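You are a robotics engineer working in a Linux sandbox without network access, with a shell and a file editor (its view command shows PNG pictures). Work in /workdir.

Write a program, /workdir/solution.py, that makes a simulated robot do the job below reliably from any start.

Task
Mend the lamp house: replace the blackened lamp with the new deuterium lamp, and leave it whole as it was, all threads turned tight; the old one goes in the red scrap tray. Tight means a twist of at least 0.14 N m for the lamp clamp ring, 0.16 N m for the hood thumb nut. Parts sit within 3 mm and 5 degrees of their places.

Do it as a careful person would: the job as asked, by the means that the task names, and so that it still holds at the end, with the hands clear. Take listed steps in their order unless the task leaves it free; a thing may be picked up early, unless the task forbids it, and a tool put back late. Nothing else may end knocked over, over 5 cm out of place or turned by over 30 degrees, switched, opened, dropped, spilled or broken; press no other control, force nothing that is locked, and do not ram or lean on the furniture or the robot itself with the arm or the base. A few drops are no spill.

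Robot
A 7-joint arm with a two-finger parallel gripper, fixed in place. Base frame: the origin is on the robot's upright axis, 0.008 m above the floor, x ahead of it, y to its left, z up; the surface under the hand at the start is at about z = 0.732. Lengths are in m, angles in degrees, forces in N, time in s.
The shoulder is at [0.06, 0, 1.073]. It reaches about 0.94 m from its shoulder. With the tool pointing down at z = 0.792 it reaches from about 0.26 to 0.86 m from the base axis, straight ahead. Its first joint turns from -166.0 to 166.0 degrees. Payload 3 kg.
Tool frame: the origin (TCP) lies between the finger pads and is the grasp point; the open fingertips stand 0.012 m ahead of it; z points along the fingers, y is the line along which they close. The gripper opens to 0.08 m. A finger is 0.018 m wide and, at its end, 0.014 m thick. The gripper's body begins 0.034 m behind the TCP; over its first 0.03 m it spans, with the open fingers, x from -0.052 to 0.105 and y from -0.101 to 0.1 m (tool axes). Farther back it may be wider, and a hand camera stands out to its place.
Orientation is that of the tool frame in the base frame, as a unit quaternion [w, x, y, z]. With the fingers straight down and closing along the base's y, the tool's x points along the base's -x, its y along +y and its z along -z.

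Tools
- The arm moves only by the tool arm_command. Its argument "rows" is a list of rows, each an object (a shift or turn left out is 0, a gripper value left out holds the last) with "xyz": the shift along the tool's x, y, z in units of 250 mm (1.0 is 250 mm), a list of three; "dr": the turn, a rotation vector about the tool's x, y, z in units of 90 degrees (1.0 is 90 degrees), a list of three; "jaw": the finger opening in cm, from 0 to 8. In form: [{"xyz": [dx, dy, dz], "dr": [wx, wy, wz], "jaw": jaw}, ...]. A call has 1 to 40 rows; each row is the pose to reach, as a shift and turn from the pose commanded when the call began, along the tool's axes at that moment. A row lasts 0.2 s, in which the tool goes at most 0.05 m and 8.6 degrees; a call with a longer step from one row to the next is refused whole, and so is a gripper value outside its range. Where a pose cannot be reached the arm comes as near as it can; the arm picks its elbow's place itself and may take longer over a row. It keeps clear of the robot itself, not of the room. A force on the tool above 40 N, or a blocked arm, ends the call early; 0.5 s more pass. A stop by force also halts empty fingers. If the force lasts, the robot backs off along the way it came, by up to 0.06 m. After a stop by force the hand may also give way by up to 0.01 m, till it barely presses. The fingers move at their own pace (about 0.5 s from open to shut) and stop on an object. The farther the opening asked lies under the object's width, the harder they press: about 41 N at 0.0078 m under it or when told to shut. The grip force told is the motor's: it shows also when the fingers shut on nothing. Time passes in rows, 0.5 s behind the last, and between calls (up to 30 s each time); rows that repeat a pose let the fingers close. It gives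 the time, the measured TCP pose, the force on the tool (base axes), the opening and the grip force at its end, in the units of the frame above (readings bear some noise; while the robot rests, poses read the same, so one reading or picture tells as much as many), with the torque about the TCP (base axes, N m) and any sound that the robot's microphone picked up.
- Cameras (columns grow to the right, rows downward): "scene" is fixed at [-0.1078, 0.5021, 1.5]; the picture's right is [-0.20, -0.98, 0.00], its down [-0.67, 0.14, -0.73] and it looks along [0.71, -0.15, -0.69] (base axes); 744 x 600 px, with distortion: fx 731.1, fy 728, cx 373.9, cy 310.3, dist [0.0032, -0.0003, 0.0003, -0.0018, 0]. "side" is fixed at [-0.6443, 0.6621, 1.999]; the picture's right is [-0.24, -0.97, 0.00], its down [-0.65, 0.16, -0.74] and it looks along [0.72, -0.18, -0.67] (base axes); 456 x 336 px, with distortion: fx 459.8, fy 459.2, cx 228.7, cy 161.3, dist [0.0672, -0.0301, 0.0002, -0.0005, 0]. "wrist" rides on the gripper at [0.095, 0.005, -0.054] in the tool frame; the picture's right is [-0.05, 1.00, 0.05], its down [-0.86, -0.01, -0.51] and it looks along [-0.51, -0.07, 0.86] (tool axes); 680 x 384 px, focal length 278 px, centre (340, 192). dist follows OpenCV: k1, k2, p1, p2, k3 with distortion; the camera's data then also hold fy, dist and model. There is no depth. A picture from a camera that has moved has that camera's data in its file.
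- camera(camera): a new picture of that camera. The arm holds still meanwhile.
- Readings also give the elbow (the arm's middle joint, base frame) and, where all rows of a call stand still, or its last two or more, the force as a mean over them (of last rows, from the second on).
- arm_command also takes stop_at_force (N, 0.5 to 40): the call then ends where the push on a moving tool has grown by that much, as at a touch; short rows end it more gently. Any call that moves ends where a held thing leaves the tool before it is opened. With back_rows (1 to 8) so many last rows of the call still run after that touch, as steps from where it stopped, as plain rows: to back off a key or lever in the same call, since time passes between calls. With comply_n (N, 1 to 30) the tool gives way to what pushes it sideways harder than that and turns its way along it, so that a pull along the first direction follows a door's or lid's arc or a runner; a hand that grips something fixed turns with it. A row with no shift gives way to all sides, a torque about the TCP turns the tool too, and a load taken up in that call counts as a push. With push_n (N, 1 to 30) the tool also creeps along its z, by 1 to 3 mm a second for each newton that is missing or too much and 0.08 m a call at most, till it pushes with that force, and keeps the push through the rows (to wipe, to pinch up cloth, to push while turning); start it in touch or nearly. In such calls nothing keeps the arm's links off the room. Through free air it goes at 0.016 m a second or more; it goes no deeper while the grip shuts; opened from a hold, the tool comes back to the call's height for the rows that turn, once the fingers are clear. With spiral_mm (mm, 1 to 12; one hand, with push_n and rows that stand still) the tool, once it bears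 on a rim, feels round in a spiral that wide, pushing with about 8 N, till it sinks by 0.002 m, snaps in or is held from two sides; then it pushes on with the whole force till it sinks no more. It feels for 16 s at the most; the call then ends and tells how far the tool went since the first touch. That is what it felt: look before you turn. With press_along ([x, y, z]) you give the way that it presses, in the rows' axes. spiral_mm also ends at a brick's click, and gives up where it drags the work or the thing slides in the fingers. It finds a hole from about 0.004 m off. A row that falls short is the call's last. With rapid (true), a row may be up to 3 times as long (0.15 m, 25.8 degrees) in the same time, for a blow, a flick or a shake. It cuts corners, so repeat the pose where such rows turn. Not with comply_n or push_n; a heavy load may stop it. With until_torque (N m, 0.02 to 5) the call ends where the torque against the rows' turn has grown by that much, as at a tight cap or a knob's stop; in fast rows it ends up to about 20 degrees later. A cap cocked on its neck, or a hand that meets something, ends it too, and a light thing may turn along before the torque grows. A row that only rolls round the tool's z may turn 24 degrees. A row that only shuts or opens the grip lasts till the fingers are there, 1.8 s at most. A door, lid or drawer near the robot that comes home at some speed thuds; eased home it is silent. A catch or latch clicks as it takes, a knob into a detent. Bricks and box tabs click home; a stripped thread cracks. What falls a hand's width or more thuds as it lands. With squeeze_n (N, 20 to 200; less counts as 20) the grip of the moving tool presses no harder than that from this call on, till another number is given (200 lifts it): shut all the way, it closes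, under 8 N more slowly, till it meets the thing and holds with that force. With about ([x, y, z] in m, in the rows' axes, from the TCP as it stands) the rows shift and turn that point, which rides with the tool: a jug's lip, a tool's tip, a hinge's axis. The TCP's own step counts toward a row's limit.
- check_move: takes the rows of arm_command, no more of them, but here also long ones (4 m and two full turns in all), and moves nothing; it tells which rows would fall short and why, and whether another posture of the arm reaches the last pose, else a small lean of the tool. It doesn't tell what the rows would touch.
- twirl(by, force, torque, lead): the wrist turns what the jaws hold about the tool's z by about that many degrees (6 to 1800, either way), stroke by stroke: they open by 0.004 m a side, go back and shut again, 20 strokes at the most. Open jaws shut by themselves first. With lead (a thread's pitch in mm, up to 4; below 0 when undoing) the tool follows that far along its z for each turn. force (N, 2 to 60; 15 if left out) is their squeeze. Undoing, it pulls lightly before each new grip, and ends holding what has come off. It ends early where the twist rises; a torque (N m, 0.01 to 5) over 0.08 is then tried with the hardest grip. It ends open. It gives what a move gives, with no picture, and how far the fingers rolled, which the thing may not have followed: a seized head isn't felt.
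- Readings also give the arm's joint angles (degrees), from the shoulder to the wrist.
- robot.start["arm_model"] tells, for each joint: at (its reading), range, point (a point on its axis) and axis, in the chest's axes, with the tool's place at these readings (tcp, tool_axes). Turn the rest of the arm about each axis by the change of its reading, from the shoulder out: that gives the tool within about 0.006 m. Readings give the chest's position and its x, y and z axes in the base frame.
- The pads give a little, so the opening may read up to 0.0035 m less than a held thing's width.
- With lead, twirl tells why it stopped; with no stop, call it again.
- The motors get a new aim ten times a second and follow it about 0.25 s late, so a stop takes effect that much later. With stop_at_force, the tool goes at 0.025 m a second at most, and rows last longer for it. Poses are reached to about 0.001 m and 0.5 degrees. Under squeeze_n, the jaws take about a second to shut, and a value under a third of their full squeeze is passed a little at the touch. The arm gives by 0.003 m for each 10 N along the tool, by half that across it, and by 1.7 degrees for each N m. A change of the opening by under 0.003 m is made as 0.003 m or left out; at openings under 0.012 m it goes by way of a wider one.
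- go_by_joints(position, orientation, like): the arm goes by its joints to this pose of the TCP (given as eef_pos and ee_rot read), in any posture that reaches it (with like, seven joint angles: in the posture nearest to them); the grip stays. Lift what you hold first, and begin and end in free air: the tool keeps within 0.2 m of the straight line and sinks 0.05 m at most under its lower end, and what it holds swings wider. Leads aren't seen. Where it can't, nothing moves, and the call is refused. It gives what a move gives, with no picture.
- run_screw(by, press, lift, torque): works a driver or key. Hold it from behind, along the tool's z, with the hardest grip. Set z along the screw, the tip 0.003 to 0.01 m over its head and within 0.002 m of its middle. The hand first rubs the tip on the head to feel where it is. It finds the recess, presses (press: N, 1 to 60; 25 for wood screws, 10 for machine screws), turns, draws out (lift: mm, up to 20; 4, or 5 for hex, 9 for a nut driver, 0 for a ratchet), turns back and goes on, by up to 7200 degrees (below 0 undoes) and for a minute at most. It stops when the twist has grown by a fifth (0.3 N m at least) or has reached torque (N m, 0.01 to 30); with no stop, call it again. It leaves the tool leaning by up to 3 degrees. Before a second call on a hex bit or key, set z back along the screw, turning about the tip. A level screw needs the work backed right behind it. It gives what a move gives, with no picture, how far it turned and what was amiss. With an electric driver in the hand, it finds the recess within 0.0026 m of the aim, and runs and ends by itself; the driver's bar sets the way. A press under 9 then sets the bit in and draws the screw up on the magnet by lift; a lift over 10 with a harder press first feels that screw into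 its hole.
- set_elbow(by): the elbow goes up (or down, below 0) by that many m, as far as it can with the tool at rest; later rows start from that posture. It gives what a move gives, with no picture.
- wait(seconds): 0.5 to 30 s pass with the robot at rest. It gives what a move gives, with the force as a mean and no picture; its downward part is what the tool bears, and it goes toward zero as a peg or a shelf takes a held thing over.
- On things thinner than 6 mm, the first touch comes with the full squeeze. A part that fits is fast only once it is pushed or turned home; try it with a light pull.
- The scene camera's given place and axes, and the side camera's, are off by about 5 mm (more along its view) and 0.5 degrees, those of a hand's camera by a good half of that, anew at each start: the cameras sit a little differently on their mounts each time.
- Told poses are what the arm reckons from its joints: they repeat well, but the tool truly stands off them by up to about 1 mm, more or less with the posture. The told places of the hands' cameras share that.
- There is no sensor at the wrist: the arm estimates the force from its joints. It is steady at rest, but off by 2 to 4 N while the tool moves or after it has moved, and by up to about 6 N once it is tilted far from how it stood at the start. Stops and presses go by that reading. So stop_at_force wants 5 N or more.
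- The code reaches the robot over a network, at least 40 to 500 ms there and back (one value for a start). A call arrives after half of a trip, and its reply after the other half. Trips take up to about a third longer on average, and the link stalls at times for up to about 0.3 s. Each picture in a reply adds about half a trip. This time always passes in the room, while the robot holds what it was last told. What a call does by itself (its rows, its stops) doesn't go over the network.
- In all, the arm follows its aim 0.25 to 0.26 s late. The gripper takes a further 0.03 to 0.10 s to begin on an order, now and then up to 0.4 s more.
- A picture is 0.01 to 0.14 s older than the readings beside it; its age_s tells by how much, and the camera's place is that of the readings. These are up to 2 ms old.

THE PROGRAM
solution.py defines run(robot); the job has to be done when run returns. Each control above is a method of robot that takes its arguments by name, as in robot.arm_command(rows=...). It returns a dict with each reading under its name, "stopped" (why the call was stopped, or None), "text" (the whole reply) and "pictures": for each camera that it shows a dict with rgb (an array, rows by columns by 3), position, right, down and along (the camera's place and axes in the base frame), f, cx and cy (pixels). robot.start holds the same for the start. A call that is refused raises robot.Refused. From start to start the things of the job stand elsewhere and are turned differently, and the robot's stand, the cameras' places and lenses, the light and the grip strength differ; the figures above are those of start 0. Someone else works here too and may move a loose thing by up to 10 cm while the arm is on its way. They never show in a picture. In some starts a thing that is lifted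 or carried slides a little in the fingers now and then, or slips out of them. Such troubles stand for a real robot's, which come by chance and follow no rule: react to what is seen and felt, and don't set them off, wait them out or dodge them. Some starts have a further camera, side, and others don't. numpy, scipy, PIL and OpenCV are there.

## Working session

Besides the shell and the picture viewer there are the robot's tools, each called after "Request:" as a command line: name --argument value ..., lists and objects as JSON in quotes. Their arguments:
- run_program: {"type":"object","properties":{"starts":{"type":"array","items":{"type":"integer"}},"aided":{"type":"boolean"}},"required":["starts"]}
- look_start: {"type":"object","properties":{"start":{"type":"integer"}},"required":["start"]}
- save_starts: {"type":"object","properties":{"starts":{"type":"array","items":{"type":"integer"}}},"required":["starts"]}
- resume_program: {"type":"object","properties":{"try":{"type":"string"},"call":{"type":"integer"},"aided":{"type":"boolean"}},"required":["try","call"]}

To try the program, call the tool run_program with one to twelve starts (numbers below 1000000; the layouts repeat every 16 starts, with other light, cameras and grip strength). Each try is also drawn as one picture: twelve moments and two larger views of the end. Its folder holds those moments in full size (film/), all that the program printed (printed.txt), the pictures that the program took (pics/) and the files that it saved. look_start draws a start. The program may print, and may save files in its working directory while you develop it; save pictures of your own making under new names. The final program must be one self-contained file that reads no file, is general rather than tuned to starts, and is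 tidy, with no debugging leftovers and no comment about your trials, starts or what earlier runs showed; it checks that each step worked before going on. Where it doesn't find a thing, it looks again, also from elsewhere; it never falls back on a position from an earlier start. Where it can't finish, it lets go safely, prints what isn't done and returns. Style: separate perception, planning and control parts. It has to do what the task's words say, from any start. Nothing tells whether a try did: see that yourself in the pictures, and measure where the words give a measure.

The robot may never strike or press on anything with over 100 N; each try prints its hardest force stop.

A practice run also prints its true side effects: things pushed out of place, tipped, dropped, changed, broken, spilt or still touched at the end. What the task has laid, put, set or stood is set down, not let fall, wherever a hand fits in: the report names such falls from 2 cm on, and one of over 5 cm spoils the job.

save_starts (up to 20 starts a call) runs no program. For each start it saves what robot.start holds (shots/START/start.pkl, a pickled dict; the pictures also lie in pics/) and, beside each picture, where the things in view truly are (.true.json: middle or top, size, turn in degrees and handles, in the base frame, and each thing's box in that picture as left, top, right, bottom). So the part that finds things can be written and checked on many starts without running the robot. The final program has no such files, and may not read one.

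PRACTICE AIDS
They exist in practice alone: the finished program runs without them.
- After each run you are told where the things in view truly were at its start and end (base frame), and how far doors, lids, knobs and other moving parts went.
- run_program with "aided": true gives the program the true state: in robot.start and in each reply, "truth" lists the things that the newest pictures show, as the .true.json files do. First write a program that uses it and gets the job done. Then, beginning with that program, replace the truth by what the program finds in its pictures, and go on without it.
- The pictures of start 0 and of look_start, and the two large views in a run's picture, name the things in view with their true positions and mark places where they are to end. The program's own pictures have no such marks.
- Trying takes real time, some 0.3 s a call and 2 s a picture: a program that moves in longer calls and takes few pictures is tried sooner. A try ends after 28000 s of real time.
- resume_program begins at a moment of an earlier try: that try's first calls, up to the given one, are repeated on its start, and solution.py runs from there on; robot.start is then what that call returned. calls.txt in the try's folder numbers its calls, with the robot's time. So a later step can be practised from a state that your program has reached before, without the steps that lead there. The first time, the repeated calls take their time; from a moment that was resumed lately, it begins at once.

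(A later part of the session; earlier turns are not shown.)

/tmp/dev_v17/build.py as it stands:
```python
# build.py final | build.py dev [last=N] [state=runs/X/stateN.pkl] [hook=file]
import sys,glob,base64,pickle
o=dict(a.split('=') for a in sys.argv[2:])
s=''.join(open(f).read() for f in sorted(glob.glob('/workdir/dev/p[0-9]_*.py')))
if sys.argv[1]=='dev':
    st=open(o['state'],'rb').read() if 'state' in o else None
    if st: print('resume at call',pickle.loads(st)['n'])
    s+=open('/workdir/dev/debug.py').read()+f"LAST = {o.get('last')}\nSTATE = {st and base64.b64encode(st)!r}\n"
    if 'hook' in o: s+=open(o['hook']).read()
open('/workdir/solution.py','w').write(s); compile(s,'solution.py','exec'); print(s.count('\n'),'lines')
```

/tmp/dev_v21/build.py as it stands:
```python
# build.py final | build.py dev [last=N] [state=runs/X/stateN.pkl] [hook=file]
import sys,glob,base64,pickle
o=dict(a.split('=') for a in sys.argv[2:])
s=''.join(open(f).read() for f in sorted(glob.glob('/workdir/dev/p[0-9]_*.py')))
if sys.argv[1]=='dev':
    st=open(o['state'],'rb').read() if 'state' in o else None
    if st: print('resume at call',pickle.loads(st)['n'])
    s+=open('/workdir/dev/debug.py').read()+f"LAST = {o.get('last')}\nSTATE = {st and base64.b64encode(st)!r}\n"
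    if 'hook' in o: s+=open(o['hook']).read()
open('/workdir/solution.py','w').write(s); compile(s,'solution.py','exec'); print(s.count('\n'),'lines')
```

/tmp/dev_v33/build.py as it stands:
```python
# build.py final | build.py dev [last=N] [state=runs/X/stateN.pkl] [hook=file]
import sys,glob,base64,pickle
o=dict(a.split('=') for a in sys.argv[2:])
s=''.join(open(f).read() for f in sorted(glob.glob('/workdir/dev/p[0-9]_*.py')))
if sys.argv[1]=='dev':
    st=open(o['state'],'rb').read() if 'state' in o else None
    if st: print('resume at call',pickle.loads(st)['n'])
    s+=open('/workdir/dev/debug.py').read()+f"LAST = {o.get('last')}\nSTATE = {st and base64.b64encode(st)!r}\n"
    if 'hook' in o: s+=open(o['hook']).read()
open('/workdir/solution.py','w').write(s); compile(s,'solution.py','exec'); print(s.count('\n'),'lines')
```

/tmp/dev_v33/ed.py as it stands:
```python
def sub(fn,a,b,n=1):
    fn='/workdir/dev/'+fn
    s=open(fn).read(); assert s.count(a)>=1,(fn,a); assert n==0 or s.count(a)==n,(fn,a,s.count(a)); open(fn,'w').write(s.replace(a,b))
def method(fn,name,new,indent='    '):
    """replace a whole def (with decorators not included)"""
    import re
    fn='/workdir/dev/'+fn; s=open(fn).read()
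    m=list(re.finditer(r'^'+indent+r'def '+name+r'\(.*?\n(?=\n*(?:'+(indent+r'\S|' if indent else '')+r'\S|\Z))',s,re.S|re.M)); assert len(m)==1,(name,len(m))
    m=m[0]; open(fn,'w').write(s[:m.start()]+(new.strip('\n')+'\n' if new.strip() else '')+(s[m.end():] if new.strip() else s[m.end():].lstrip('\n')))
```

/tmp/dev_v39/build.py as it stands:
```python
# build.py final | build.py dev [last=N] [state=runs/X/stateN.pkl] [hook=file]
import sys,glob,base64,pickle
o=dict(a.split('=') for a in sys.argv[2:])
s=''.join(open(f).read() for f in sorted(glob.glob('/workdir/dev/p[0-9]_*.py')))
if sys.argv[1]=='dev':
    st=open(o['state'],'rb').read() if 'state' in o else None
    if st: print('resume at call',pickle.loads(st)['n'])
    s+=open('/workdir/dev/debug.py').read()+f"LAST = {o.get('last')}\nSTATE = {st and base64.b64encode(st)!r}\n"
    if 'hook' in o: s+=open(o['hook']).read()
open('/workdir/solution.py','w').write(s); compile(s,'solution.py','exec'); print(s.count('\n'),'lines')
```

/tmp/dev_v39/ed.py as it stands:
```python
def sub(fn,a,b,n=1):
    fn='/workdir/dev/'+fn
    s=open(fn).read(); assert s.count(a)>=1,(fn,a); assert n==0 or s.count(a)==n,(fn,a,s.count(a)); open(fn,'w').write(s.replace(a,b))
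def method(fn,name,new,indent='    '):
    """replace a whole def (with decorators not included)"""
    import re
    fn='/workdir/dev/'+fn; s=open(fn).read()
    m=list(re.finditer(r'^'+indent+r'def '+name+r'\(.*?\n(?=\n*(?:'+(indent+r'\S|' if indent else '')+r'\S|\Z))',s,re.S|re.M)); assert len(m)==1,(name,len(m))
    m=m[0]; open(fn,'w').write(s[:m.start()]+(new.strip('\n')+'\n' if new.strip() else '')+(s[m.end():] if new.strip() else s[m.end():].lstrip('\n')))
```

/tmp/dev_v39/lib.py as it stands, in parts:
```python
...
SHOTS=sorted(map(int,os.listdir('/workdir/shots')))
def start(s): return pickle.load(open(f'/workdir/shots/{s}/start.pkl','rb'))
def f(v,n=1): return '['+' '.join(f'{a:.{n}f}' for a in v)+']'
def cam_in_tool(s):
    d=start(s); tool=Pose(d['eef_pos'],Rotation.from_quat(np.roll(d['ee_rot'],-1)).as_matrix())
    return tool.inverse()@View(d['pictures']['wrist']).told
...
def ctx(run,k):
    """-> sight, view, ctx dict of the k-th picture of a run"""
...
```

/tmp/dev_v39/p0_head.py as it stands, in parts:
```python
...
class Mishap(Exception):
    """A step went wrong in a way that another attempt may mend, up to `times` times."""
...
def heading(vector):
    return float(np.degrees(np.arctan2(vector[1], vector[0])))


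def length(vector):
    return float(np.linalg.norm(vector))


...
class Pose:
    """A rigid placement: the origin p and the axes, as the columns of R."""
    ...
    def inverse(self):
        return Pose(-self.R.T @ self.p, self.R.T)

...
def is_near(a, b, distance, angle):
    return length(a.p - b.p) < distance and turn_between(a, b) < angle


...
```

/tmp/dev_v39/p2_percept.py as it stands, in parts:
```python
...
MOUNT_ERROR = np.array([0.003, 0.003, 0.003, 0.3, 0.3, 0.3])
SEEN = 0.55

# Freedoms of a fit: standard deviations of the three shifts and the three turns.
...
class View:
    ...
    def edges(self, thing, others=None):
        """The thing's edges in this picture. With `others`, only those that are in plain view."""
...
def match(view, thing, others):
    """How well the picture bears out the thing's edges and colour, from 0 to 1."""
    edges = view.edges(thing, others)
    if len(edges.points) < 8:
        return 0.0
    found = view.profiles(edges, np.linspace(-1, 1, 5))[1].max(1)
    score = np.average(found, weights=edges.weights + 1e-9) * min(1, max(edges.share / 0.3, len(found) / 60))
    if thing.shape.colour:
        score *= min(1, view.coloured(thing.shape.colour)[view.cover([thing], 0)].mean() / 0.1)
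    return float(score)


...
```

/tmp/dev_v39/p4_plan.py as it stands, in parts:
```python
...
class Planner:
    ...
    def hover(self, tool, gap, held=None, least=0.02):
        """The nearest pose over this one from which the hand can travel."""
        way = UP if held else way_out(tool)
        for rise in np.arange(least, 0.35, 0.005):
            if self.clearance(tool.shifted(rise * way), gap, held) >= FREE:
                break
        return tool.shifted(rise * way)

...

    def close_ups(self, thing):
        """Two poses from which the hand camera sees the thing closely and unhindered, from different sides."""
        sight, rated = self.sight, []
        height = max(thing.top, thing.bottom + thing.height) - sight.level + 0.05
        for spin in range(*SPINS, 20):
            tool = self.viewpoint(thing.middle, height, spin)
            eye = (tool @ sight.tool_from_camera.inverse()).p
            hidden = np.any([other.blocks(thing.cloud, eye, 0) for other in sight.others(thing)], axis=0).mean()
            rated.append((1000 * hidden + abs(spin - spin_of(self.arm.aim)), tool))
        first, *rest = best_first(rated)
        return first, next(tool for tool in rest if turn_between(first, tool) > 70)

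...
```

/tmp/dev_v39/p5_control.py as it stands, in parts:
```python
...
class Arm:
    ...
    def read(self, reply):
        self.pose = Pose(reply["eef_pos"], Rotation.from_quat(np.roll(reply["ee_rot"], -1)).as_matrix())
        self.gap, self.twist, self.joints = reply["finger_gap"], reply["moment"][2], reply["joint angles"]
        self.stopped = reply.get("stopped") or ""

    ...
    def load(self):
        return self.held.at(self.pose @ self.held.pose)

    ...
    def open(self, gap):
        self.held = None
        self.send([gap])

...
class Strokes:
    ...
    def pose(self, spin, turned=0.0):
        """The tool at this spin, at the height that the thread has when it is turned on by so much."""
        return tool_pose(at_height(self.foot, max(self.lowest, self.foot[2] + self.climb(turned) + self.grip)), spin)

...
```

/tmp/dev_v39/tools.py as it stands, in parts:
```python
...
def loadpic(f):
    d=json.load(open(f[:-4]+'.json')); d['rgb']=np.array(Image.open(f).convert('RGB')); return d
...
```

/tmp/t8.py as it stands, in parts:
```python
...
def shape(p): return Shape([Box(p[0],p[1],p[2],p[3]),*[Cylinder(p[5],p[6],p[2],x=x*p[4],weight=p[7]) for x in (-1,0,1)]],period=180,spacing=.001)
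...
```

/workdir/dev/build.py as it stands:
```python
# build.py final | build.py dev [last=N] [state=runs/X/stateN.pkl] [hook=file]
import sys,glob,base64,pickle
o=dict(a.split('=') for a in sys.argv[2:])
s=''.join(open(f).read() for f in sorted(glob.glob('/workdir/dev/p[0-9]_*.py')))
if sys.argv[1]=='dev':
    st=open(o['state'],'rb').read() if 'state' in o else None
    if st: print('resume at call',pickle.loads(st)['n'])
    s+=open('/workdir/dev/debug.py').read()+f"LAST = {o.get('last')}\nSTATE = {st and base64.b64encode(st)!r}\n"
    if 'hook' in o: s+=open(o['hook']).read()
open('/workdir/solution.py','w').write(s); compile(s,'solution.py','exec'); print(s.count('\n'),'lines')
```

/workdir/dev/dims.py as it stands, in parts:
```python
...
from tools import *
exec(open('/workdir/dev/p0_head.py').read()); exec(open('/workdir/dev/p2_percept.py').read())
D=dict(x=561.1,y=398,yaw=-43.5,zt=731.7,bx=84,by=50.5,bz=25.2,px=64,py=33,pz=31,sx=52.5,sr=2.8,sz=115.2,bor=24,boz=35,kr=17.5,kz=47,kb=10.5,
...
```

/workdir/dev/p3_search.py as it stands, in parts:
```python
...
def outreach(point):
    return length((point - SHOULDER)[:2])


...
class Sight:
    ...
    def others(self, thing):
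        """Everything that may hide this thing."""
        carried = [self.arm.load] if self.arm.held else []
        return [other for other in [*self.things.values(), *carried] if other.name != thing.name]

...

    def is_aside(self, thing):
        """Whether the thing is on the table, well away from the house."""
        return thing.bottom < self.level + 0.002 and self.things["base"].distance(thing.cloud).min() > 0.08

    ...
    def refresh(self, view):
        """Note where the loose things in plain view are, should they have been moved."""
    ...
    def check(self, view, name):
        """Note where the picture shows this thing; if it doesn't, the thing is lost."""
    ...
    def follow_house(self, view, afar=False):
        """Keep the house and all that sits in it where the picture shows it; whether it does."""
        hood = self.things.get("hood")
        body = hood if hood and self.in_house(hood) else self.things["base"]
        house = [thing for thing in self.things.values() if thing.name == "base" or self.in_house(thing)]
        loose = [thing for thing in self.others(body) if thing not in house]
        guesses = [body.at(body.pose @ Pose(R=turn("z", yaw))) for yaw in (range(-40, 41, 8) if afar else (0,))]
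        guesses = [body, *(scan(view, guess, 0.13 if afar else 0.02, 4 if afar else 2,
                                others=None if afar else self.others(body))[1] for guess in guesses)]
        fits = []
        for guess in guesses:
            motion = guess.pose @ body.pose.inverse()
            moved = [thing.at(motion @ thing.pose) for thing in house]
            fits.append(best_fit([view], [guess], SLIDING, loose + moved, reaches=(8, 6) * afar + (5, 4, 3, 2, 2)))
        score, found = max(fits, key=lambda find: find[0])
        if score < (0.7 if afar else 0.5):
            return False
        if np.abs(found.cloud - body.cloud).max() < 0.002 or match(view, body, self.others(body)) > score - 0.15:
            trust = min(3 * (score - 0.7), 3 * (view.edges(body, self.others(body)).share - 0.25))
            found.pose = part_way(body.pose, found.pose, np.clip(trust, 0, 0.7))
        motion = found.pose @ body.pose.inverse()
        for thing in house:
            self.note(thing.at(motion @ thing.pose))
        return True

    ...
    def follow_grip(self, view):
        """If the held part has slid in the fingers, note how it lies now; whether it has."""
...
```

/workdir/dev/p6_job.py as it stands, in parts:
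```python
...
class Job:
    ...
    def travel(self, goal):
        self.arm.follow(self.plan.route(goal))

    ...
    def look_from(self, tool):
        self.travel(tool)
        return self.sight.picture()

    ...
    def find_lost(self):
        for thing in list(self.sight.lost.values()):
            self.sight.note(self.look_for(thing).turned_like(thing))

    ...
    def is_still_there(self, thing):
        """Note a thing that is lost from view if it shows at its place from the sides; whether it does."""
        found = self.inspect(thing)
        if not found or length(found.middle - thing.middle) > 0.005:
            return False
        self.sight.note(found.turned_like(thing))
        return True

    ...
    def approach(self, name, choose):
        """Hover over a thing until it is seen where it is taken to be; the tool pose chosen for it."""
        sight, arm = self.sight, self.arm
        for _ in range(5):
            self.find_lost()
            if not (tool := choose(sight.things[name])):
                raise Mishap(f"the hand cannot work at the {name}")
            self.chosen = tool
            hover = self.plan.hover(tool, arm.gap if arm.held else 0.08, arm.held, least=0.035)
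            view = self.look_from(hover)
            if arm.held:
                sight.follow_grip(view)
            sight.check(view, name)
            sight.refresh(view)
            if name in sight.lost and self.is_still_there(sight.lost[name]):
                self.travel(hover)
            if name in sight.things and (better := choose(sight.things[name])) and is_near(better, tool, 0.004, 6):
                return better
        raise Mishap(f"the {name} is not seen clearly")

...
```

View /tmp/h621.png

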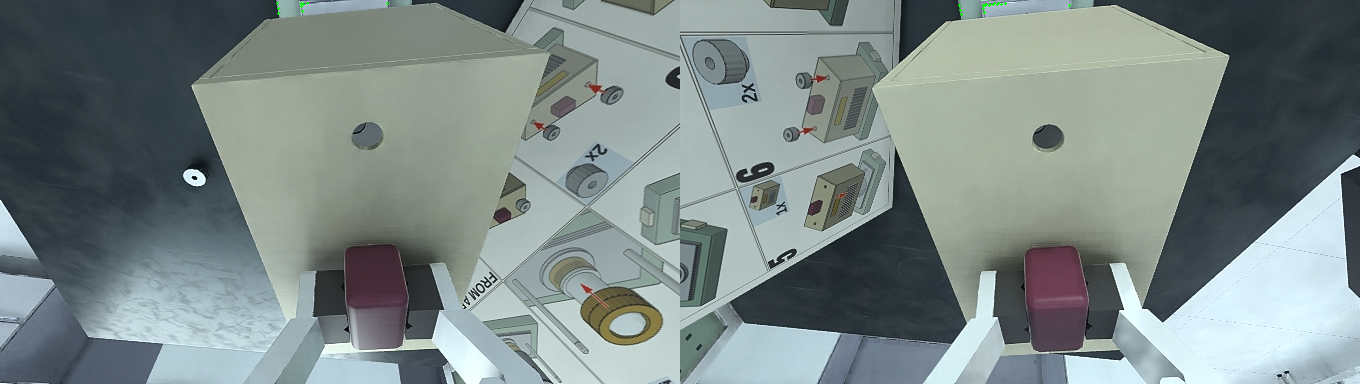

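```bash
cd /workdir; cat > /tmp/e.py <<'E'
exec(open('/workdir/dev/ed.py').read())
sub('p2_percept.py','SEEN = 0.55\n','SEEN, ENOUGH_EDGES = 0.55, 60\n')
sub('p2_percept.py','len(found) / 60))','len(found) / ENOUGH_EDGES))')
sub('p3_search.py','''    def is_aside(self, thing):''','''    def is_hidden(self, view, thing):
        """Whether too little of the thing would show in this picture to judge by."""
        return len(view.edges(thing, self.others(thing)).points) < ENOUGH_EDGES

    def is_aside(self, thing):''')
sub('p4_plan.py','''    def close_ups(self, thing):''','''    def beside(self, tool):
        """A pose to the near side of this one, from which the camera sees past the load."""
        sides = (tool @ Pose((0.03, side, 0)) for side in (-0.19, 0.19))
        return self.hover(min(sides, key=lambda pose: outreach(pose.p)), self.arm.gap, self.arm.held, least=0)

    def close_ups(self, thing):''')
sub('p6_job.py','''                sight.follow_grip(view)
            sight.check(view, name)
''','''                sight.follow_grip(view)
                if sight.is_hidden(view, sight.things[name]):
                    view = self.look_from(self.plan.beside(hover))
                    self.travel(hover)
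            sight.check(view, name)
''')
E
python3 /tmp/e.py; awk 'length>120' dev/p[0-9]_*.py; cat > /tmp/t6.py <<'E'
exec(open('/workdir/dev/lib.py').read())
R={}
def row(c,pic): 
    a=c.R[:,2]; return [*(c.p*1e3),heading((a[2],-a[0])),np.degrees(np.arcsin(a[1])),np.degrees(np.arcsin(c.R[1,1])),pic['f'],*pic['rgb'].shape[:2],pic['rgb'].mean()]
for s in SHOTS: R[s]=row(cam_in_tool(s),start(s)['pictures']['wrist'])
ran={}
for d in sorted(glob.glob('/workdir/runs/0[234]*_start*')):
    if os.path.exists(d+'/state12.pkl') or d.endswith('041_start621'):
        try: S,v,c=ctx(d.split('/')[-1],3)
        except Exception: continue
        if c['camera']=='wrist': s=int(d.split('start')[-1]); R[s]=ran[s]=row(Pose(*c['hand']).inverse()@v.told,loadpic(c['file']))
print(len(SHOTS),len(ran),f(R[621]))
A=np.array(list(R.values())); K=list(R); B=np.array(list(ran.values()))
for i,n in enumerate('x y z pitch yaw roll f h w'.split()):
    o=np.argsort(A[:,i]); print(n,'all',f(np.percentile(A[:,i],[0,5,50,95,100])),'ran',f([B[:,i].min(),B[:,i].max()]),[K[j] for j in o[:3]],[K[j] for j in o[-3:]])
E
python3 /tmp/t6.py
```

```text
76 48 [87.6 -3.1 -53.1 38.7 -2.1 -4.0 288.0 384.0 680.0 114.8]
x all [81.7 82.8 88.4 93.0 94.6] ran [81.8 94.6] [314, 24, 136] [21, 34, 143]
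y all [-6.4 -5.9 0.0 5.1 5.4] ran [-6.4 5.2] [135, 620, 208] [200, 127, 499]
z all [-54.9 -54.5 -51.7 -48.7 -48.4] ran [-54.8 -48.4] [0, 5, 34] [131, 371, 97]
pitch all [29.2 29.6 34.6 38.4 39.1] ran [29.2 39.1] [622, 143, 209] [621, 323, 202]
yaw all [-4.1 -3.7 0.0 3.4 4.0] ran [-4.1 4.0] [623, 531, 0] [15, 105, 136]
roll all [-6.1 -5.4 -0.1 4.9 6.0] ran [-5.9 6.0] [5, 30, 26] [136, 435, 121]
f all [235.6 237.1 271.9 293.6 296.7] ran [236.9 294.8] [11, 1002, 304] [305, 96, 21]
h all [384.0 384.0 384.0 384.0 384.0] ran [384.0 384.0] [0, 1, 2] [621, 622, 623]
w all [680.0 680.0 680.0 680.0 680.0] ran [680.0 680.0] [0, 1, 2] [621, 622, 623]
```

```bash
cd /workdir; python3 dev/build.py dev state=runs/041_start621/state10.pkl
```

```text
resume at call 481
2212 lines
```

Request:
resume_program --try "041_start621" --call 481 --aided true

```text
start 621: the program ran to its end; ended at 1247 s after 112 calls; force stops 0; side effects: none; picture: runs/042_start621/film.png
truly, at the start (base frame, m): new deuterium lamp middle [0.449, 0.613, 0.762], turned -117.0 degrees; lamp hood middle [0.556, 0.482, 0.808], turned -33.0 degrees; hood thumb nut middle [0.512, 0.511, 0.85], turned -3.0 degrees; hood thumb nut middle [0.6, 0.453, 0.849], turned 65.0 degrees; red scrap tray top [0.789, 0.284, 0.734], turned -51.0 degrees
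truly, at the end (base frame, m): new deuterium lamp middle [0.556, 0.482, 0.797], turned 148.0 degrees; lamp hood middle [0.556, 0.481, 0.808], turned -32.0 degrees; hood thumb nut middle [0.512, 0.51, 0.848], turned 131.0 degrees; hood thumb nut middle [0.6, 0.453, 0.848], turned -4.0 degrees; blackened lamp middle [0.789, 0.284, 0.766], turned -11.0 degrees; red scrap tray top [0.789, 0.283, 0.734], turned -51.0 degrees; lamp house base middle [0.559, 0.48, 0.788], turned -33.0 degrees
10@481/879s 11@504/924s 12@545/1085s 13@585/1235s The lamp house is mended.
```

```bash
cd /workdir; awk '/STEP 10/{p=1} /STEP 11/{p=0} p' runs/042_start621/log.txt | cut -c1-190 | sed -n 14,50p
```

```text
[488 t=889]      fit learn_grip 0.96 hood d=[-0.1 -0.0 -0.7] [0.0 -0.0 0.2]
[489 t=891]     . 7 {'stop_at_force': 14} [356.5 320.9 849.1] spin=-75 tilt=0 e=[0.0 -0.5 -0.3] F=[0.7 -1.2 -5.5] Mz=-0.06 gap=17.5 g=37.9  
[490 t=891]     PIC 2 wrist
[490 t=891]   pick hood [555.8 481.7 755.4] spin=-77 tilt=180 -> None cpu=0.3
[491 t=894]     . 13  [555.8 481.9 963.7] spin=-77 tilt=0 e=[-0.1 0.2 -0.6] F=[-1.1 -1.4 -2.6] Mz=0.09 gap=17.5 g=37.8  
[492 t=894]     PIC 3 wrist
[493 t=897]     . 9  [428.5 337.5 964.7] spin=-75 tilt=-0 e=[0.0 -0.0 0.3] F=[0.0 0.7 -1.9] Mz=0.08 gap=17.5 g=38.2  
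[494 t=897]     PIC 4 wrist
[495 t=899]     . 9  [556.3 481.9 963.8] spin=-77 tilt=0 e=[0.4 0.3 -0.5] F=[-0.4 -0.2 -2.8] Mz=0.12 gap=17.5 g=38.2  
[495 t=899]      fit follow_house 0.59 base d=[-1.3 -0.4 0.0] [0.0 0.0 -0.1]
[495 t=899]      fit follow_house 0.58 base d=[-1.6 -1.3 0.0] [0.0 0.0 -1.4]
[495 t=899]      fit track 0.04 right nut d=[12.0 -17.6 0.0] [-0.0 -0.0 0.0]
[495 t=899]   finds  right nut@[536.9 282.2 730.7] yaw=-56.1 tilt=0.0 -> ((0.5509, right nut@[492.4 316.3 735.3] yaw=152.4 tilt=43.0), (0.4963, right nut@[672.2 247.8 742.1] yaw=67.7 tilt=90
[495 t=899]   approach base  -> [555.9 481.6 854.3] spin=-77 tilt=0 cpu=3.1
[496 t=903]     . 2  [556.2 481.8 963.8] spin=-77 tilt=-0 e=[0.4 0.1 -0.4] F=[-0.3 -0.4 -2.8] Mz=0.12 gap=17.5 g=37.8  
[497 t=912]     . 40 {'stop_at_force': 6} [556.3 481.7 884.0] spin=-77 tilt=0 e=[0.5 0.0 -0.2] F=[1.5 -2.3 -2.5] Mz=0.13 gap=17.5 g=38.1  
[498 t=915]     . 12 {'stop_at_force': 6} [556.0 481.3 859.9] spin=-77 tilt=0 e=[0.2 -0.4 -0.4] F=[1.0 -0.1 -2.4] Mz=0.1 gap=17.5 g=37.6  
[499 t=918]     . 19 {'stop_at_force': 6} [556.1 481.7 854.9] spin=-77 tilt=0 e=[0.3 0.0 -0.0] F=[1.0 -0.1 -1.7] Mz=0.09 gap=17.5 g=38.0 stopped in row 10: the force on the tool changed by a
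[499 t=918]   land [555.9 481.6 854.3] spin=-77 tilt=0 -> 0.0006 cpu=0.0
[500 t=918]     . 1  [556.2 481.8 855.0] spin=-77 tilt=0 e=[0.4 0.1 0.1] F=[1.0 -0.3 0.5] Mz=0.11 gap=30.5 g=0.0  
[501 t=922]     . 12 {'stop_at_force': 14} [555.5 481.6 890.2] spin=-77 tilt=0 e=[-0.3 -0.1 0.3] F=[0.2 0.2 -3.5] Mz=-0.01 gap=30.5 g=0.1  
[502 t=923]     . 1  [555.6 481.5 890.1] spin=-77 tilt=0 e=[-0.2 -0.2 0.2] F=[0.1 0.2 -3.5] Mz=-0.01 gap=80.0 g=0.0  
[502 t=923]   set_in hood -> None cpu=3.2
[503 t=924]     . 2  [555.5 481.6 899.6] spin=-77 tilt=0 e=[-0.3 -0.1 -0.3] F=[0.7 0.0 -3.0] Mz=0.02 gap=80.0 g=0.0  
[504 t=924]     PIC 5 wrist
[504 t=924]      fit follow_house 0.91 hood d=[0.2 -0.4 0.0] [0.0 0.0 0.3]
[504 t=924]      fit follow_house 0.91 hood d=[0.2 -0.4 0.0] [0.0 0.0 0.3]
[504 t=924]      fit on_seat 0.91 hood d=[0.1 -0.1 0.0] [0.0 0.0 0.1]
[504 t=924]   is_square hood@[555.9 481.4 755.4] yaw=-32.3 tilt=0.0 -> True cpu=0.0
```

```bash
cd /workdir; cat > /tmp/e.py <<'E'
exec(open('/workdir/dev/ed.py').read())
method('p6_job.py','approach','''    def hover_over(self, name, tool):
        """Go over this tool pose and note where the thing is now; whether it was seen."""
        sight, arm = self.sight, self.arm
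        hover = self.plan.hover(tool, arm.gap if arm.held else 0.08, arm.held, least=0.035)
        view = self.look_from(hover)
        if arm.held:
            sight.follow_grip(view)
            if sight.is_hidden(view, sight.things[name]):
                view = self.look_from(self.plan.beside(hover))
        sight.check(view, name)
        sight.refresh(view)
        if name in sight.lost and not self.is_still_there(sight.lost[name]):
            return False
        if not is_near(arm.aim, hover, 0.007, 3):
            self.travel(hover)
        return True

    def approach(self, name, choose):
        """Hover over a thing until it is seen where it is taken to be; the tool pose chosen for it."""
        things = self.sight.things
        for _ in range(5):
            self.find_lost()
            if not (tool := choose(things[name])):
                raise Mishap(f"the hand cannot work at the {name}")
            self.chosen = tool
            if self.hover_over(name, tool) and (better := choose(things[name])) and is_near(better, tool, 0.004, 6):
                return better
        raise Mishap(f"the {name} is not seen clearly")
''')
E
python3 /tmp/e.py; awk 'length>120' dev/p[0-9]_*.py; grep -n "self.things = \|sight.things = " dev/p[0-9]*.py; python3 dev/build.py dev state=runs/041_start621/state10.pkl last=11
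```

```text
dev/p3_search.py:139:        self.things = {}
resume at call 481
2218 lines
```

Request:
resume_program --try "041_start621" --call 481 --aided true

```text
start 621: the program ran to its end; ended at 924 s after 24 calls; force stops 0; side effects: none; picture: runs/043_start621/film.png
truly, at the start (base frame, m): new deuterium lamp middle [0.449, 0.613, 0.762], turned -117.0 degrees; lamp hood middle [0.556, 0.482, 0.808], turned -33.0 degrees; hood thumb nut middle [0.512, 0.511, 0.85], turned -3.0 degrees; hood thumb nut middle [0.6, 0.453, 0.849], turned 65.0 degrees; red scrap tray top [0.789, 0.284, 0.734], turned -51.0 degrees
truly, at the end (base frame, m): heat shield middle [0.557, 0.482, 0.797], turned -33.0 degrees; lamp hood middle [0.556, 0.482, 0.808], turned -33.0 degrees; hood thumb nut middle [0.337, 0.502, 0.739], turned -157.0 degrees; hood thumb nut middle [0.537, 0.282, 0.739], turned 173.0 degrees; blackened lamp middle [0.789, 0.284, 0.766], turned -11.0 degrees; red scrap tray top [0.789, 0.283, 0.734], turned -51.0 degrees; lamp house base middle [0.559, 0.48, 0.788], turned -33.0 degrees
10@481/879s The lamp house is mended.
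```

```bash
cd /workdir; grep "fit \|land\|approach" runs/043_start621/log.txt | cut -c1-150
```

```text
[481 t=879] STEP 10 fit the hood
[483 t=881]      fit track 0.97 hood d=[0.1 -0.0 0.0] [-0.0 0.0 0.2]
[483 t=881]   approach hood  -> [356.5 321.5 829.3] spin=-75 tilt=0 cpu=0.2
[488 t=889]      fit learn_grip 0.96 hood d=[-0.3 -0.5 -1.3] [0.0 -0.0 0.2]
[494 t=897]      fit follow_house 0.85 base d=[-1.6 -0.5 0.0] [0.0 0.0 -0.1]
[494 t=897]      fit follow_house 0.85 base d=[-1.6 -0.5 0.0] [0.0 0.0 -0.1]
[495 t=900]   approach base  -> [555.0 481.6 854.0] spin=-77 tilt=0 cpu=0.3
[499 t=915]   land [555.0 481.6 854.0] spin=-77 tilt=0 -> 0.0007 cpu=0.0
[504 t=921]      fit follow_house 0.90 hood d=[0.3 0.1 0.0] [0.0 0.0 0.3]
[504 t=921]      fit follow_house 0.90 hood d=[0.3 0.1 0.0] [0.0 0.0 0.3]
[504 t=921]      fit on_seat 0.90 hood d=[0.1 0.0 0.0] [0.0 0.0 0.1]
```

```bash
cd /workdir; cat > /tmp/e.py <<'E'
exec(open('/workdir/dev/ed.py').read())
sub('p3_search.py','''        """Keep the house and all that sits in it where the picture shows it; whether it does."""
''','''        """Keep the house and all that sits in it where the picture shows it; whether it does.

        Small changes are taken over in part only, and not at all from a view from aside.
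        """
''')
sub('p3_search.py','''        if np.abs(found.cloud - body.cloud).max() < 0.002 or match(view, body, self.others(body)) > score - 0.15:
''','''        change = np.abs(found.cloud - body.cloud).max()
        if change < 0.004 and length((view.hand.pose.p - body.pose.p)[:2]) > 0.12:
            return True
        if change < 0.002 or match(view, body, self.others(body)) > score - 0.15:
''')
E
python3 /tmp/e.py; awk 'length>120' dev/p[0-9]_*.py; python3 dev/build.py dev; rm -rf /tmp/dev_v44; cp -r dev /tmp/dev_v44
```

```text
2224 lines
```

Request:
run_program --starts '[652,653,654,655,656,657,658,659,660,661,662,663]' --aided true

```text
start 652: the program ran to its end; ended at 1050 s after 509 calls; force stops 0; side effects: none; picture: runs/044_start652/film.png
truly, at the start (base frame, m): new deuterium lamp middle [0.181, 0.715, 0.775], turned -85.0 degrees; lamp hood middle [0.421, 0.588, 0.822], turned -38.0 degrees; hood thumb nut middle [0.38, 0.62, 0.861], turned -38.0 degrees; hood thumb nut middle [0.463, 0.556, 0.863], turned -127.0 degrees; red scrap tray top [0.646, 0.421, 0.747], turned -53.0 degrees
truly, at the end (base frame, m): new deuterium lamp middle [0.421, 0.587, 0.81], turned -37.0 degrees; lamp hood middle [0.421, 0.587, 0.822], turned -37.0 degrees; hood thumb nut middle [0.378, 0.619, 0.861], turned -93.0 degrees; hood thumb nut middle [0.463, 0.555, 0.861], turned 102.0 degrees; blackened lamp middle [0.645, 0.422, 0.779], turned -63.0 degrees; red scrap tray top [0.646, 0.421, 0.747], turned -53.0 degrees; lamp house base middle [0.423, 0.585, 0.801], turned -37.0 degrees
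-1@1/1s 0@2/4s 1@30/65s 2@70/158s 3@101/226s 4@118/259s 5@134/289s 6@237/454s 7@255/485s 8@276/520s Trouble: the clamp ring slipped out of the fingers.
9@373/711s 10@392/746s 11@412/784s 12@454/910s 13@502/1040s The lamp house is mended.

start 653: the program ran to its end; ended at 1387 s after 630 calls; force stops 0; side effects: none; picture: runs/044_start653/film.png
truly, at the start (base frame, m): new deuterium lamp middle [0.449, 0.613, 0.762], turned -117.0 degrees; lamp hood middle [0.556, 0.482, 0.808], turned -33.0 degrees; hood thumb nut middle [0.512, 0.511, 0.85], turned -3.0 degrees; hood thumb nut middle [0.6, 0.453, 0.849], turned 65.0 degrees; red scrap tray top [0.789, 0.284, 0.734], turned -51.0 degrees
truly, at the end (base frame, m): new deuterium lamp middle [0.558, 0.48, 0.797], turned 135.0 degrees; lamp hood middle [0.558, 0.48, 0.808], turned -34.0 degrees; hood thumb nut middle [0.514, 0.509, 0.848], turned 118.0 degrees; hood thumb nut middle [0.601, 0.45, 0.848], turned 179.0 degrees; blackened lamp middle [0.788, 0.284, 0.766], turned -62.0 degrees; red scrap tray top [0.789, 0.284, 0.734], turned -51.0 degrees; lamp house base middle [0.56, 0.478, 0.788], turned -34.0 degrees
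-1@0/0s 0@1/3s 1@31/71s 2@68/162s 3@110/264s 4@126/298s 5@142/331s 6@272/544s 7@290/579s 8@311/618s Trouble: the clamp ring does not go home.
9@483/950s Trouble: the heat shield slipped out of the fingers.
10@522/1017s 11@542/1058s 12@583/1215s 13@623/1375s The lamp house is mended.

start 654: the program ran to its end; ended at 1041 s after 545 calls; force stops 0; side effects: none; picture: runs/044_start654/film.png
truly, at the start (base frame, m): new deuterium lamp middle [0.498, 0.585, 0.761], turned -76.0 degrees; lamp hood middle [0.571, 0.355, 0.806], turned -40.0 degrees; hood thumb nut middle [0.532, 0.388, 0.845], turned -32.0 degrees; hood thumb nut middle [0.61, 0.322, 0.845], turned -87.0 degrees; red scrap tray top [0.741, 0.187, 0.735], turned -41.0 degrees; lamp house base middle [0.574, 0.353, 0.787], turned -40.0 degrees; lamp holder middle [0.378, 0.645, 0.742], turned -88.0 degrees
truly, at the end (base frame, m): new deuterium lamp middle [0.571, 0.355, 0.795], turned -38.0 degrees; lamp hood middle [0.572, 0.355, 0.806], turned -40.0 degrees; hood thumb nut middle [0.532, 0.388, 0.845], turned -29.0 degrees; hood thumb nut middle [0.61, 0.322, 0.845], turned -37.0 degrees; blackened lamp middle [0.742, 0.185, 0.765], turned -61.0 degrees; red scrap tray top [0.741, 0.187, 0.735], turned -41.0 degrees; lamp house base middle [0.573, 0.353, 0.787], turned -40.0 degrees; red scrap tray middle [0.741, 0.187, 0.745], turned -41.0 degrees
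-1@0/0s 0@0/0s 1@27/57s 2@62/133s 3@96/209s 4@112/239s 5@128/267s 6@240/430s 7@258/460s 8@279/494s 9@403/693s 10@423/728s 11@446/768s 12@494/903s 13@537/1031s The lamp house is mended.

start 655: the program ran to its end; ended at 1241 s after 524 calls; force stops 0; side effects: none; picture: runs/044_start655/film.png
truly, at the start (base frame, m): new deuterium lamp middle [0.261, 0.775, 0.769], turned -75.0 degrees; lamp hood middle [0.408, 0.655, 0.814], turned -37.0 degrees; hood thumb nut middle [0.368, 0.685, 0.853], turned 78.0 degrees; hood thumb nut middle [0.448, 0.625, 0.852], turned 66.0 degrees; red scrap tray top [0.672, 0.567, 0.743], turned -50.0 degrees
truly, at the end (base frame, m): new deuterium lamp middle [0.408, 0.656, 0.803], turned -37.0 degrees; lamp hood middle [0.409, 0.656, 0.814], turned -37.0 degrees; hood thumb nut middle [0.368, 0.687, 0.852], turned 141.0 degrees; hood thumb nut middle [0.449, 0.625, 0.852], turned 65.0 degrees; blackened lamp middle [0.671, 0.567, 0.773], turned -20.0 degrees; red scrap tray top [0.672, 0.567, 0.743], turned -50.0 degrees; lamp house base middle [0.411, 0.654, 0.794], turned -38.0 degrees
-1@0/0s 0@0/0s 1@29/69s 2@63/157s 3@100/254s 4@116/290s 5@132/326s 6@256/559s 7@274/597s 8@295/640s 9@404/867s 10@423/910s 11@443/953s 12@480/1092s 13@517/1227s The lamp house is mended.

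start 656: the program ran to its end; ended at 1173 s after 560 calls; force stops 0; side effects: none; picture: runs/044_start656/film.png
truly, at the start (base frame, m): new deuterium lamp middle [0.363, 0.523, 0.763], turned -155.0 degrees; lamp hood middle [0.561, 0.398, 0.81], turned -44.0 degrees; hood thumb nut middle [0.523, 0.434, 0.851], turned 19.0 degrees; hood thumb nut middle [0.599, 0.362, 0.85], turned 131.0 degrees; red scrap tray top [0.753, 0.228, 0.736], turned -58.0 degrees
truly, at the end (base frame, m): new deuterium lamp middle [0.559, 0.397, 0.798], turned 137.0 degrees; lamp hood middle [0.56, 0.397, 0.81], turned -43.0 degrees; hood thumb nut middle [0.521, 0.433, 0.849], turned 178.0 degrees; hood thumb nut middle [0.598, 0.361, 0.849], turned 31.0 degrees; blackened lamp middle [0.753, 0.229, 0.767], turned -59.0 degrees; red scrap tray top [0.754, 0.229, 0.736], turned -58.0 degrees; lamp house base middle [0.562, 0.395, 0.789], turned -44.0 degrees
-1@0/0s 0@1/3s 1@32/67s 2@69/150s 3@109/245s 4@126/277s 5@142/307s 6@263/485s 7@283/518s 8@302/551s 9@392/723s 10@411/758s 11@431/796s 12@472/946s Trouble: the left nut slipped out of the fingers.
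13@552/1162s The lamp house is mended.

start 657: the program ran to its end; ended at 1175 s after 510 calls; force stops 0; side effects: none; picture: runs/044_start657/film.png
truly, at the start (base frame, m): new deuterium lamp middle [0.365, 0.611, 0.772], turned 130.0 degrees; lamp hood middle [0.573, 0.519, 0.818], turned -52.0 degrees; hood thumb nut middle [0.541, 0.561, 0.858], turned -52.0 degrees; hood thumb nut middle [0.605, 0.477, 0.858], turned 43.0 degrees; red scrap tray top [0.777, 0.349, 0.744], turned -54.0 degrees
truly, at the end (base frame, m): new deuterium lamp middle [0.573, 0.52, 0.807], turned 127.0 degrees; lamp hood middle [0.573, 0.52, 0.818], turned -52.0 degrees; hood thumb nut middle [0.541, 0.562, 0.858], turned -148.0 degrees; hood thumb nut middle [0.605, 0.478, 0.858], turned -57.0 degrees; blackened lamp middle [0.779, 0.348, 0.776], turned -105.0 degrees; red scrap tray top [0.778, 0.349, 0.744], turned -54.0 degrees; lamp house base middle [0.575, 0.518, 0.798], turned -52.0 degrees
-1@0/0s 0@0/0s 1@30/70s 2@67/162s 3@104/254s 4@120/289s 5@136/322s 6@257/542s 7@275/576s 8@294/613s 9@385/819s 10@404/858s 11@424/899s 12@468/1035s 13@502/1161s The lamp house is mended.

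start 658: the program ran to its end; ended at 1255 s after 553 calls; force stops 0; side effects: none; picture: runs/044_start658/film.png
truly, at the start (base frame, m): new deuterium lamp middle [0.39, 0.463, 0.748], turned 123.0 degrees; lamp hood middle [0.607, 0.44, 0.812], turned -39.0 degrees; hood thumb nut middle [0.565, 0.474, 0.852], turned -39.0 degrees; hood thumb nut middle [0.649, 0.407, 0.852], turned -39.0 degrees; red scrap tray top [0.838, 0.281, 0.736], turned -49.0 degrees
truly, at the end (base frame, m): new deuterium lamp middle [0.607, 0.441, 0.801], turned 143.0 degrees; lamp hood middle [0.607, 0.44, 0.812], turned -39.0 degrees; hood thumb nut middle [0.565, 0.474, 0.852], turned -134.0 degrees; hood thumb nut middle [0.649, 0.406, 0.852], turned -49.0 degrees; blackened lamp middle [0.833, 0.283, 0.769], turned -38.0 degrees; red scrap tray top [0.839, 0.281, 0.736], turned -49.0 degrees; lamp house base middle [0.61, 0.438, 0.791], turned -39.0 degrees; lamp holder middle [0.451, 0.548, 0.744], turned -36.0 degrees
-1@0/0s 0@0/0s 1@30/66s 2@73/170s 3@116/275s 4@132/308s 5@148/340s 6@265/535s 7@286/571s 8@341/678s 9@428/873s 10@448/909s 11@468/949s 12@507/1096s 13@546/1244s The lamp house is mended.

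start 659: the program ran to its end; ended at 1161 s after 569 calls; force stops 0; side effects: none; picture: runs/044_start659/film.png
truly, at the start (base frame, m): new deuterium lamp middle [0.072, 0.542, 0.761], turned 99.0 degrees; lamp hood middle [0.102, 0.62, 0.806], turned -7.0 degrees; hood thumb nut middle [0.051, 0.626, 0.844], turned -7.0 degrees; hood thumb nut middle [0.152, 0.613, 0.846], turned -83.0 degrees; red scrap tray top [0.401, 0.652, 0.735], turned 14.0 degrees; lamp house base middle [0.105, 0.619, 0.787], turned -7.0 degrees
truly, at the end (base frame, m): new deuterium lamp middle [0.102, 0.619, 0.795], turned 172.0 degrees; lamp hood middle [0.102, 0.62, 0.806], turned -7.0 degrees; hood thumb nut middle [0.051, 0.626, 0.844], turned -113.0 degrees; hood thumb nut middle [0.152, 0.613, 0.844], turned -29.0 degrees; blackened lamp middle [0.401, 0.653, 0.765], turned -27.0 degrees; red scrap tray top [0.401, 0.653, 0.735], turned 14.0 degrees; lamp house base middle [0.105, 0.619, 0.787], turned -7.0 degrees; lamp holder middle [-0.145, 0.662, 0.742], turned 36.0 degrees
-1@0/0s 0@1/3s 1@29/62s 2@70/154s 3@104/230s 4@120/261s 5@136/291s 6@275/512s 7@295/545s 8@317/579s 9@441/823s 10@461/857s 11@481/894s 12@517/1020s 13@562/1151s The lamp house is mended.

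start 660: the program ran to its end; ended at 1338 s after 545 calls; force stops 0; side effects: none; picture: runs/044_start660/film.png
truly, at the start (base frame, m): new deuterium lamp middle [0.322, 0.537, 0.765], turned -101.0 degrees; lamp hood middle [0.393, 0.609, 0.811], turned -30.0 degrees; hood thumb nut middle [0.348, 0.635, 0.851], turned 142.0 degrees; hood thumb nut middle [0.438, 0.583, 0.85], turned -30.0 degrees; red scrap tray top [0.645, 0.459, 0.738], turned -40.0 degrees; lamp holder middle [0.166, 0.727, 0.746], turned -19.0 degrees
truly, at the end (base frame, m): new deuterium lamp middle [0.392, 0.609, 0.8], turned -31.0 degrees; lamp hood middle [0.392, 0.61, 0.811], turned -30.0 degrees; hood thumb nut middle [0.347, 0.636, 0.85], turned -145.0 degrees; hood thumb nut middle [0.437, 0.583, 0.85], turned -52.0 degrees; blackened lamp middle [0.644, 0.46, 0.769], turned -50.0 degrees; red scrap tray top [0.645, 0.459, 0.738], turned -40.0 degrees; lamp house base middle [0.395, 0.608, 0.791], turned -30.0 degrees
-1@0/0s 0@1/3s 1@29/73s 2@70/179s 3@116/306s 4@132/342s 5@148/378s 6@251/577s 7@269/614s 8@288/652s 9@368/844s 10@387/886s 11@407/930s 12@474/1128s 13@538/1324s The lamp house is mended.

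start 661: the program ran to its end; ended at 1149 s after 491 calls; force stops 0; side effects: none; picture: runs/044_start661/film.png
truly, at the start (base frame, m): new deuterium lamp middle [0.533, 0.424, 0.778], turned -82.0 degrees; lamp hood middle [0.628, 0.097, 0.824], turned -74.0 degrees; hood thumb nut middle [0.614, 0.148, 0.864], turned -74.0 degrees; hood thumb nut middle [0.642, 0.047, 0.865], turned 50.0 degrees; red scrap tray top [0.744, -0.223, 0.75], turned -92.0 degrees; lamp house base middle [0.629, 0.094, 0.804], turned -74.0 degrees; lamp holder middle [0.599, 0.33, 0.758], turned -29.0 degrees
truly, at the end (base frame, m): new deuterium lamp middle [0.628, 0.096, 0.813], turned -75.0 degrees; lamp hood middle [0.628, 0.096, 0.824], turned -74.0 degrees; hood thumb nut middle [0.613, 0.147, 0.864], turned -134.0 degrees; hood thumb nut middle [0.643, 0.046, 0.864], turned 63.0 degrees; blackened lamp middle [0.743, -0.223, 0.782], turned -103.0 degrees; red scrap tray top [0.744, -0.223, 0.75], turned -92.0 degrees; lamp house base middle [0.629, 0.093, 0.804], turned -74.0 degrees; lamp holder middle [0.599, 0.33, 0.758], turned -29.0 degrees; leaflet middle [0.816, 0.245, 0.876], turned -85.0 degrees
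-1@0/0s 0@0/0s 1@38/88s 2@76/184s 3@110/269s 4@126/304s 5@142/337s 6@248/520s 7@266/556s 8@287/598s 9@367/776s 10@386/815s 11@407/860s 12@450/1007s 13@484/1136s The lamp house is mended.

start 662: the program ran to its end; ended at 1083 s after 478 calls; force stops 0; side effects: none; picture: runs/044_start662/film.png
truly, at the start (base frame, m): new deuterium lamp middle [0.433, 0.47, 0.771], turned 1.0 degrees; lamp hood middle [0.604, 0.336, 0.816], turned -36.0 degrees; hood thumb nut middle [0.562, 0.367, 0.855], turned 76.0 degrees; hood thumb nut middle [0.646, 0.306, 0.856], turned -73.0 degrees; red scrap tray top [0.805, 0.166, 0.743], turned -63.0 degrees; lamp house base middle [0.607, 0.334, 0.796], turned -36.0 degrees
truly, at the end (base frame, m): new deuterium lamp middle [0.603, 0.336, 0.805], turned -37.0 degrees; lamp hood middle [0.603, 0.336, 0.816], turned -36.0 degrees; hood thumb nut middle [0.561, 0.367, 0.855], turned 84.0 degrees; hood thumb nut middle [0.644, 0.306, 0.855], turned -164.0 degrees; blackened lamp middle [0.801, 0.166, 0.774], turned -53.0 degrees; red scrap tray top [0.805, 0.166, 0.743], turned -63.0 degrees; lamp house base middle [0.606, 0.335, 0.796], turned -37.0 degrees
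-1@0/0s 0@0/0s 1@29/60s 2@69/162s 3@103/239s 4@120/274s 5@136/304s 6@239/479s 7@257/510s 8@276/544s 9@354/709s 10@373/745s 11@393/784s 12@432/933s 13@471/1073s The lamp house is mended.

start 663: the program ran to its end; ended at 1306 s after 605 calls; force stops 0; side effects: none; picture: runs/044_start663/film.png
truly, at the start (base frame, m): new deuterium lamp middle [0.456, 0.809, 0.775], turned 72.0 degrees; lamp hood middle [0.495, 0.569, 0.82], turned -39.0 degrees; hood thumb nut middle [0.455, 0.602, 0.858], turned -39.0 degrees; hood thumb nut middle [0.534, 0.537, 0.858], turned -39.0 degrees; red scrap tray top [0.748, 0.396, 0.748], turned -31.0 degrees
truly, at the end (base frame, m): new deuterium lamp middle [0.495, 0.569, 0.809], turned -38.0 degrees; lamp hood middle [0.496, 0.569, 0.82], turned -39.0 degrees; hood thumb nut middle [0.456, 0.601, 0.858], turned -118.0 degrees; hood thumb nut middle [0.535, 0.536, 0.858], turned -94.0 degrees; blackened lamp middle [0.749, 0.397, 0.779], turned -101.0 degrees; red scrap tray top [0.748, 0.396, 0.748], turned -31.0 degrees; lamp house base middle [0.498, 0.566, 0.8], turned -39.0 degrees
-1@0/0s 0@0/0s 1@29/63s 2@73/170s 3@116/276s 4@134/310s 5@150/341s 6@268/528s 7@286/561s 8@322/632s 9@418/820s 10@437/856s 11@457/896s Trouble: the right nut is tight before it is home.
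12@559/1147s 13@598/1295s The lamp house is mended.
```

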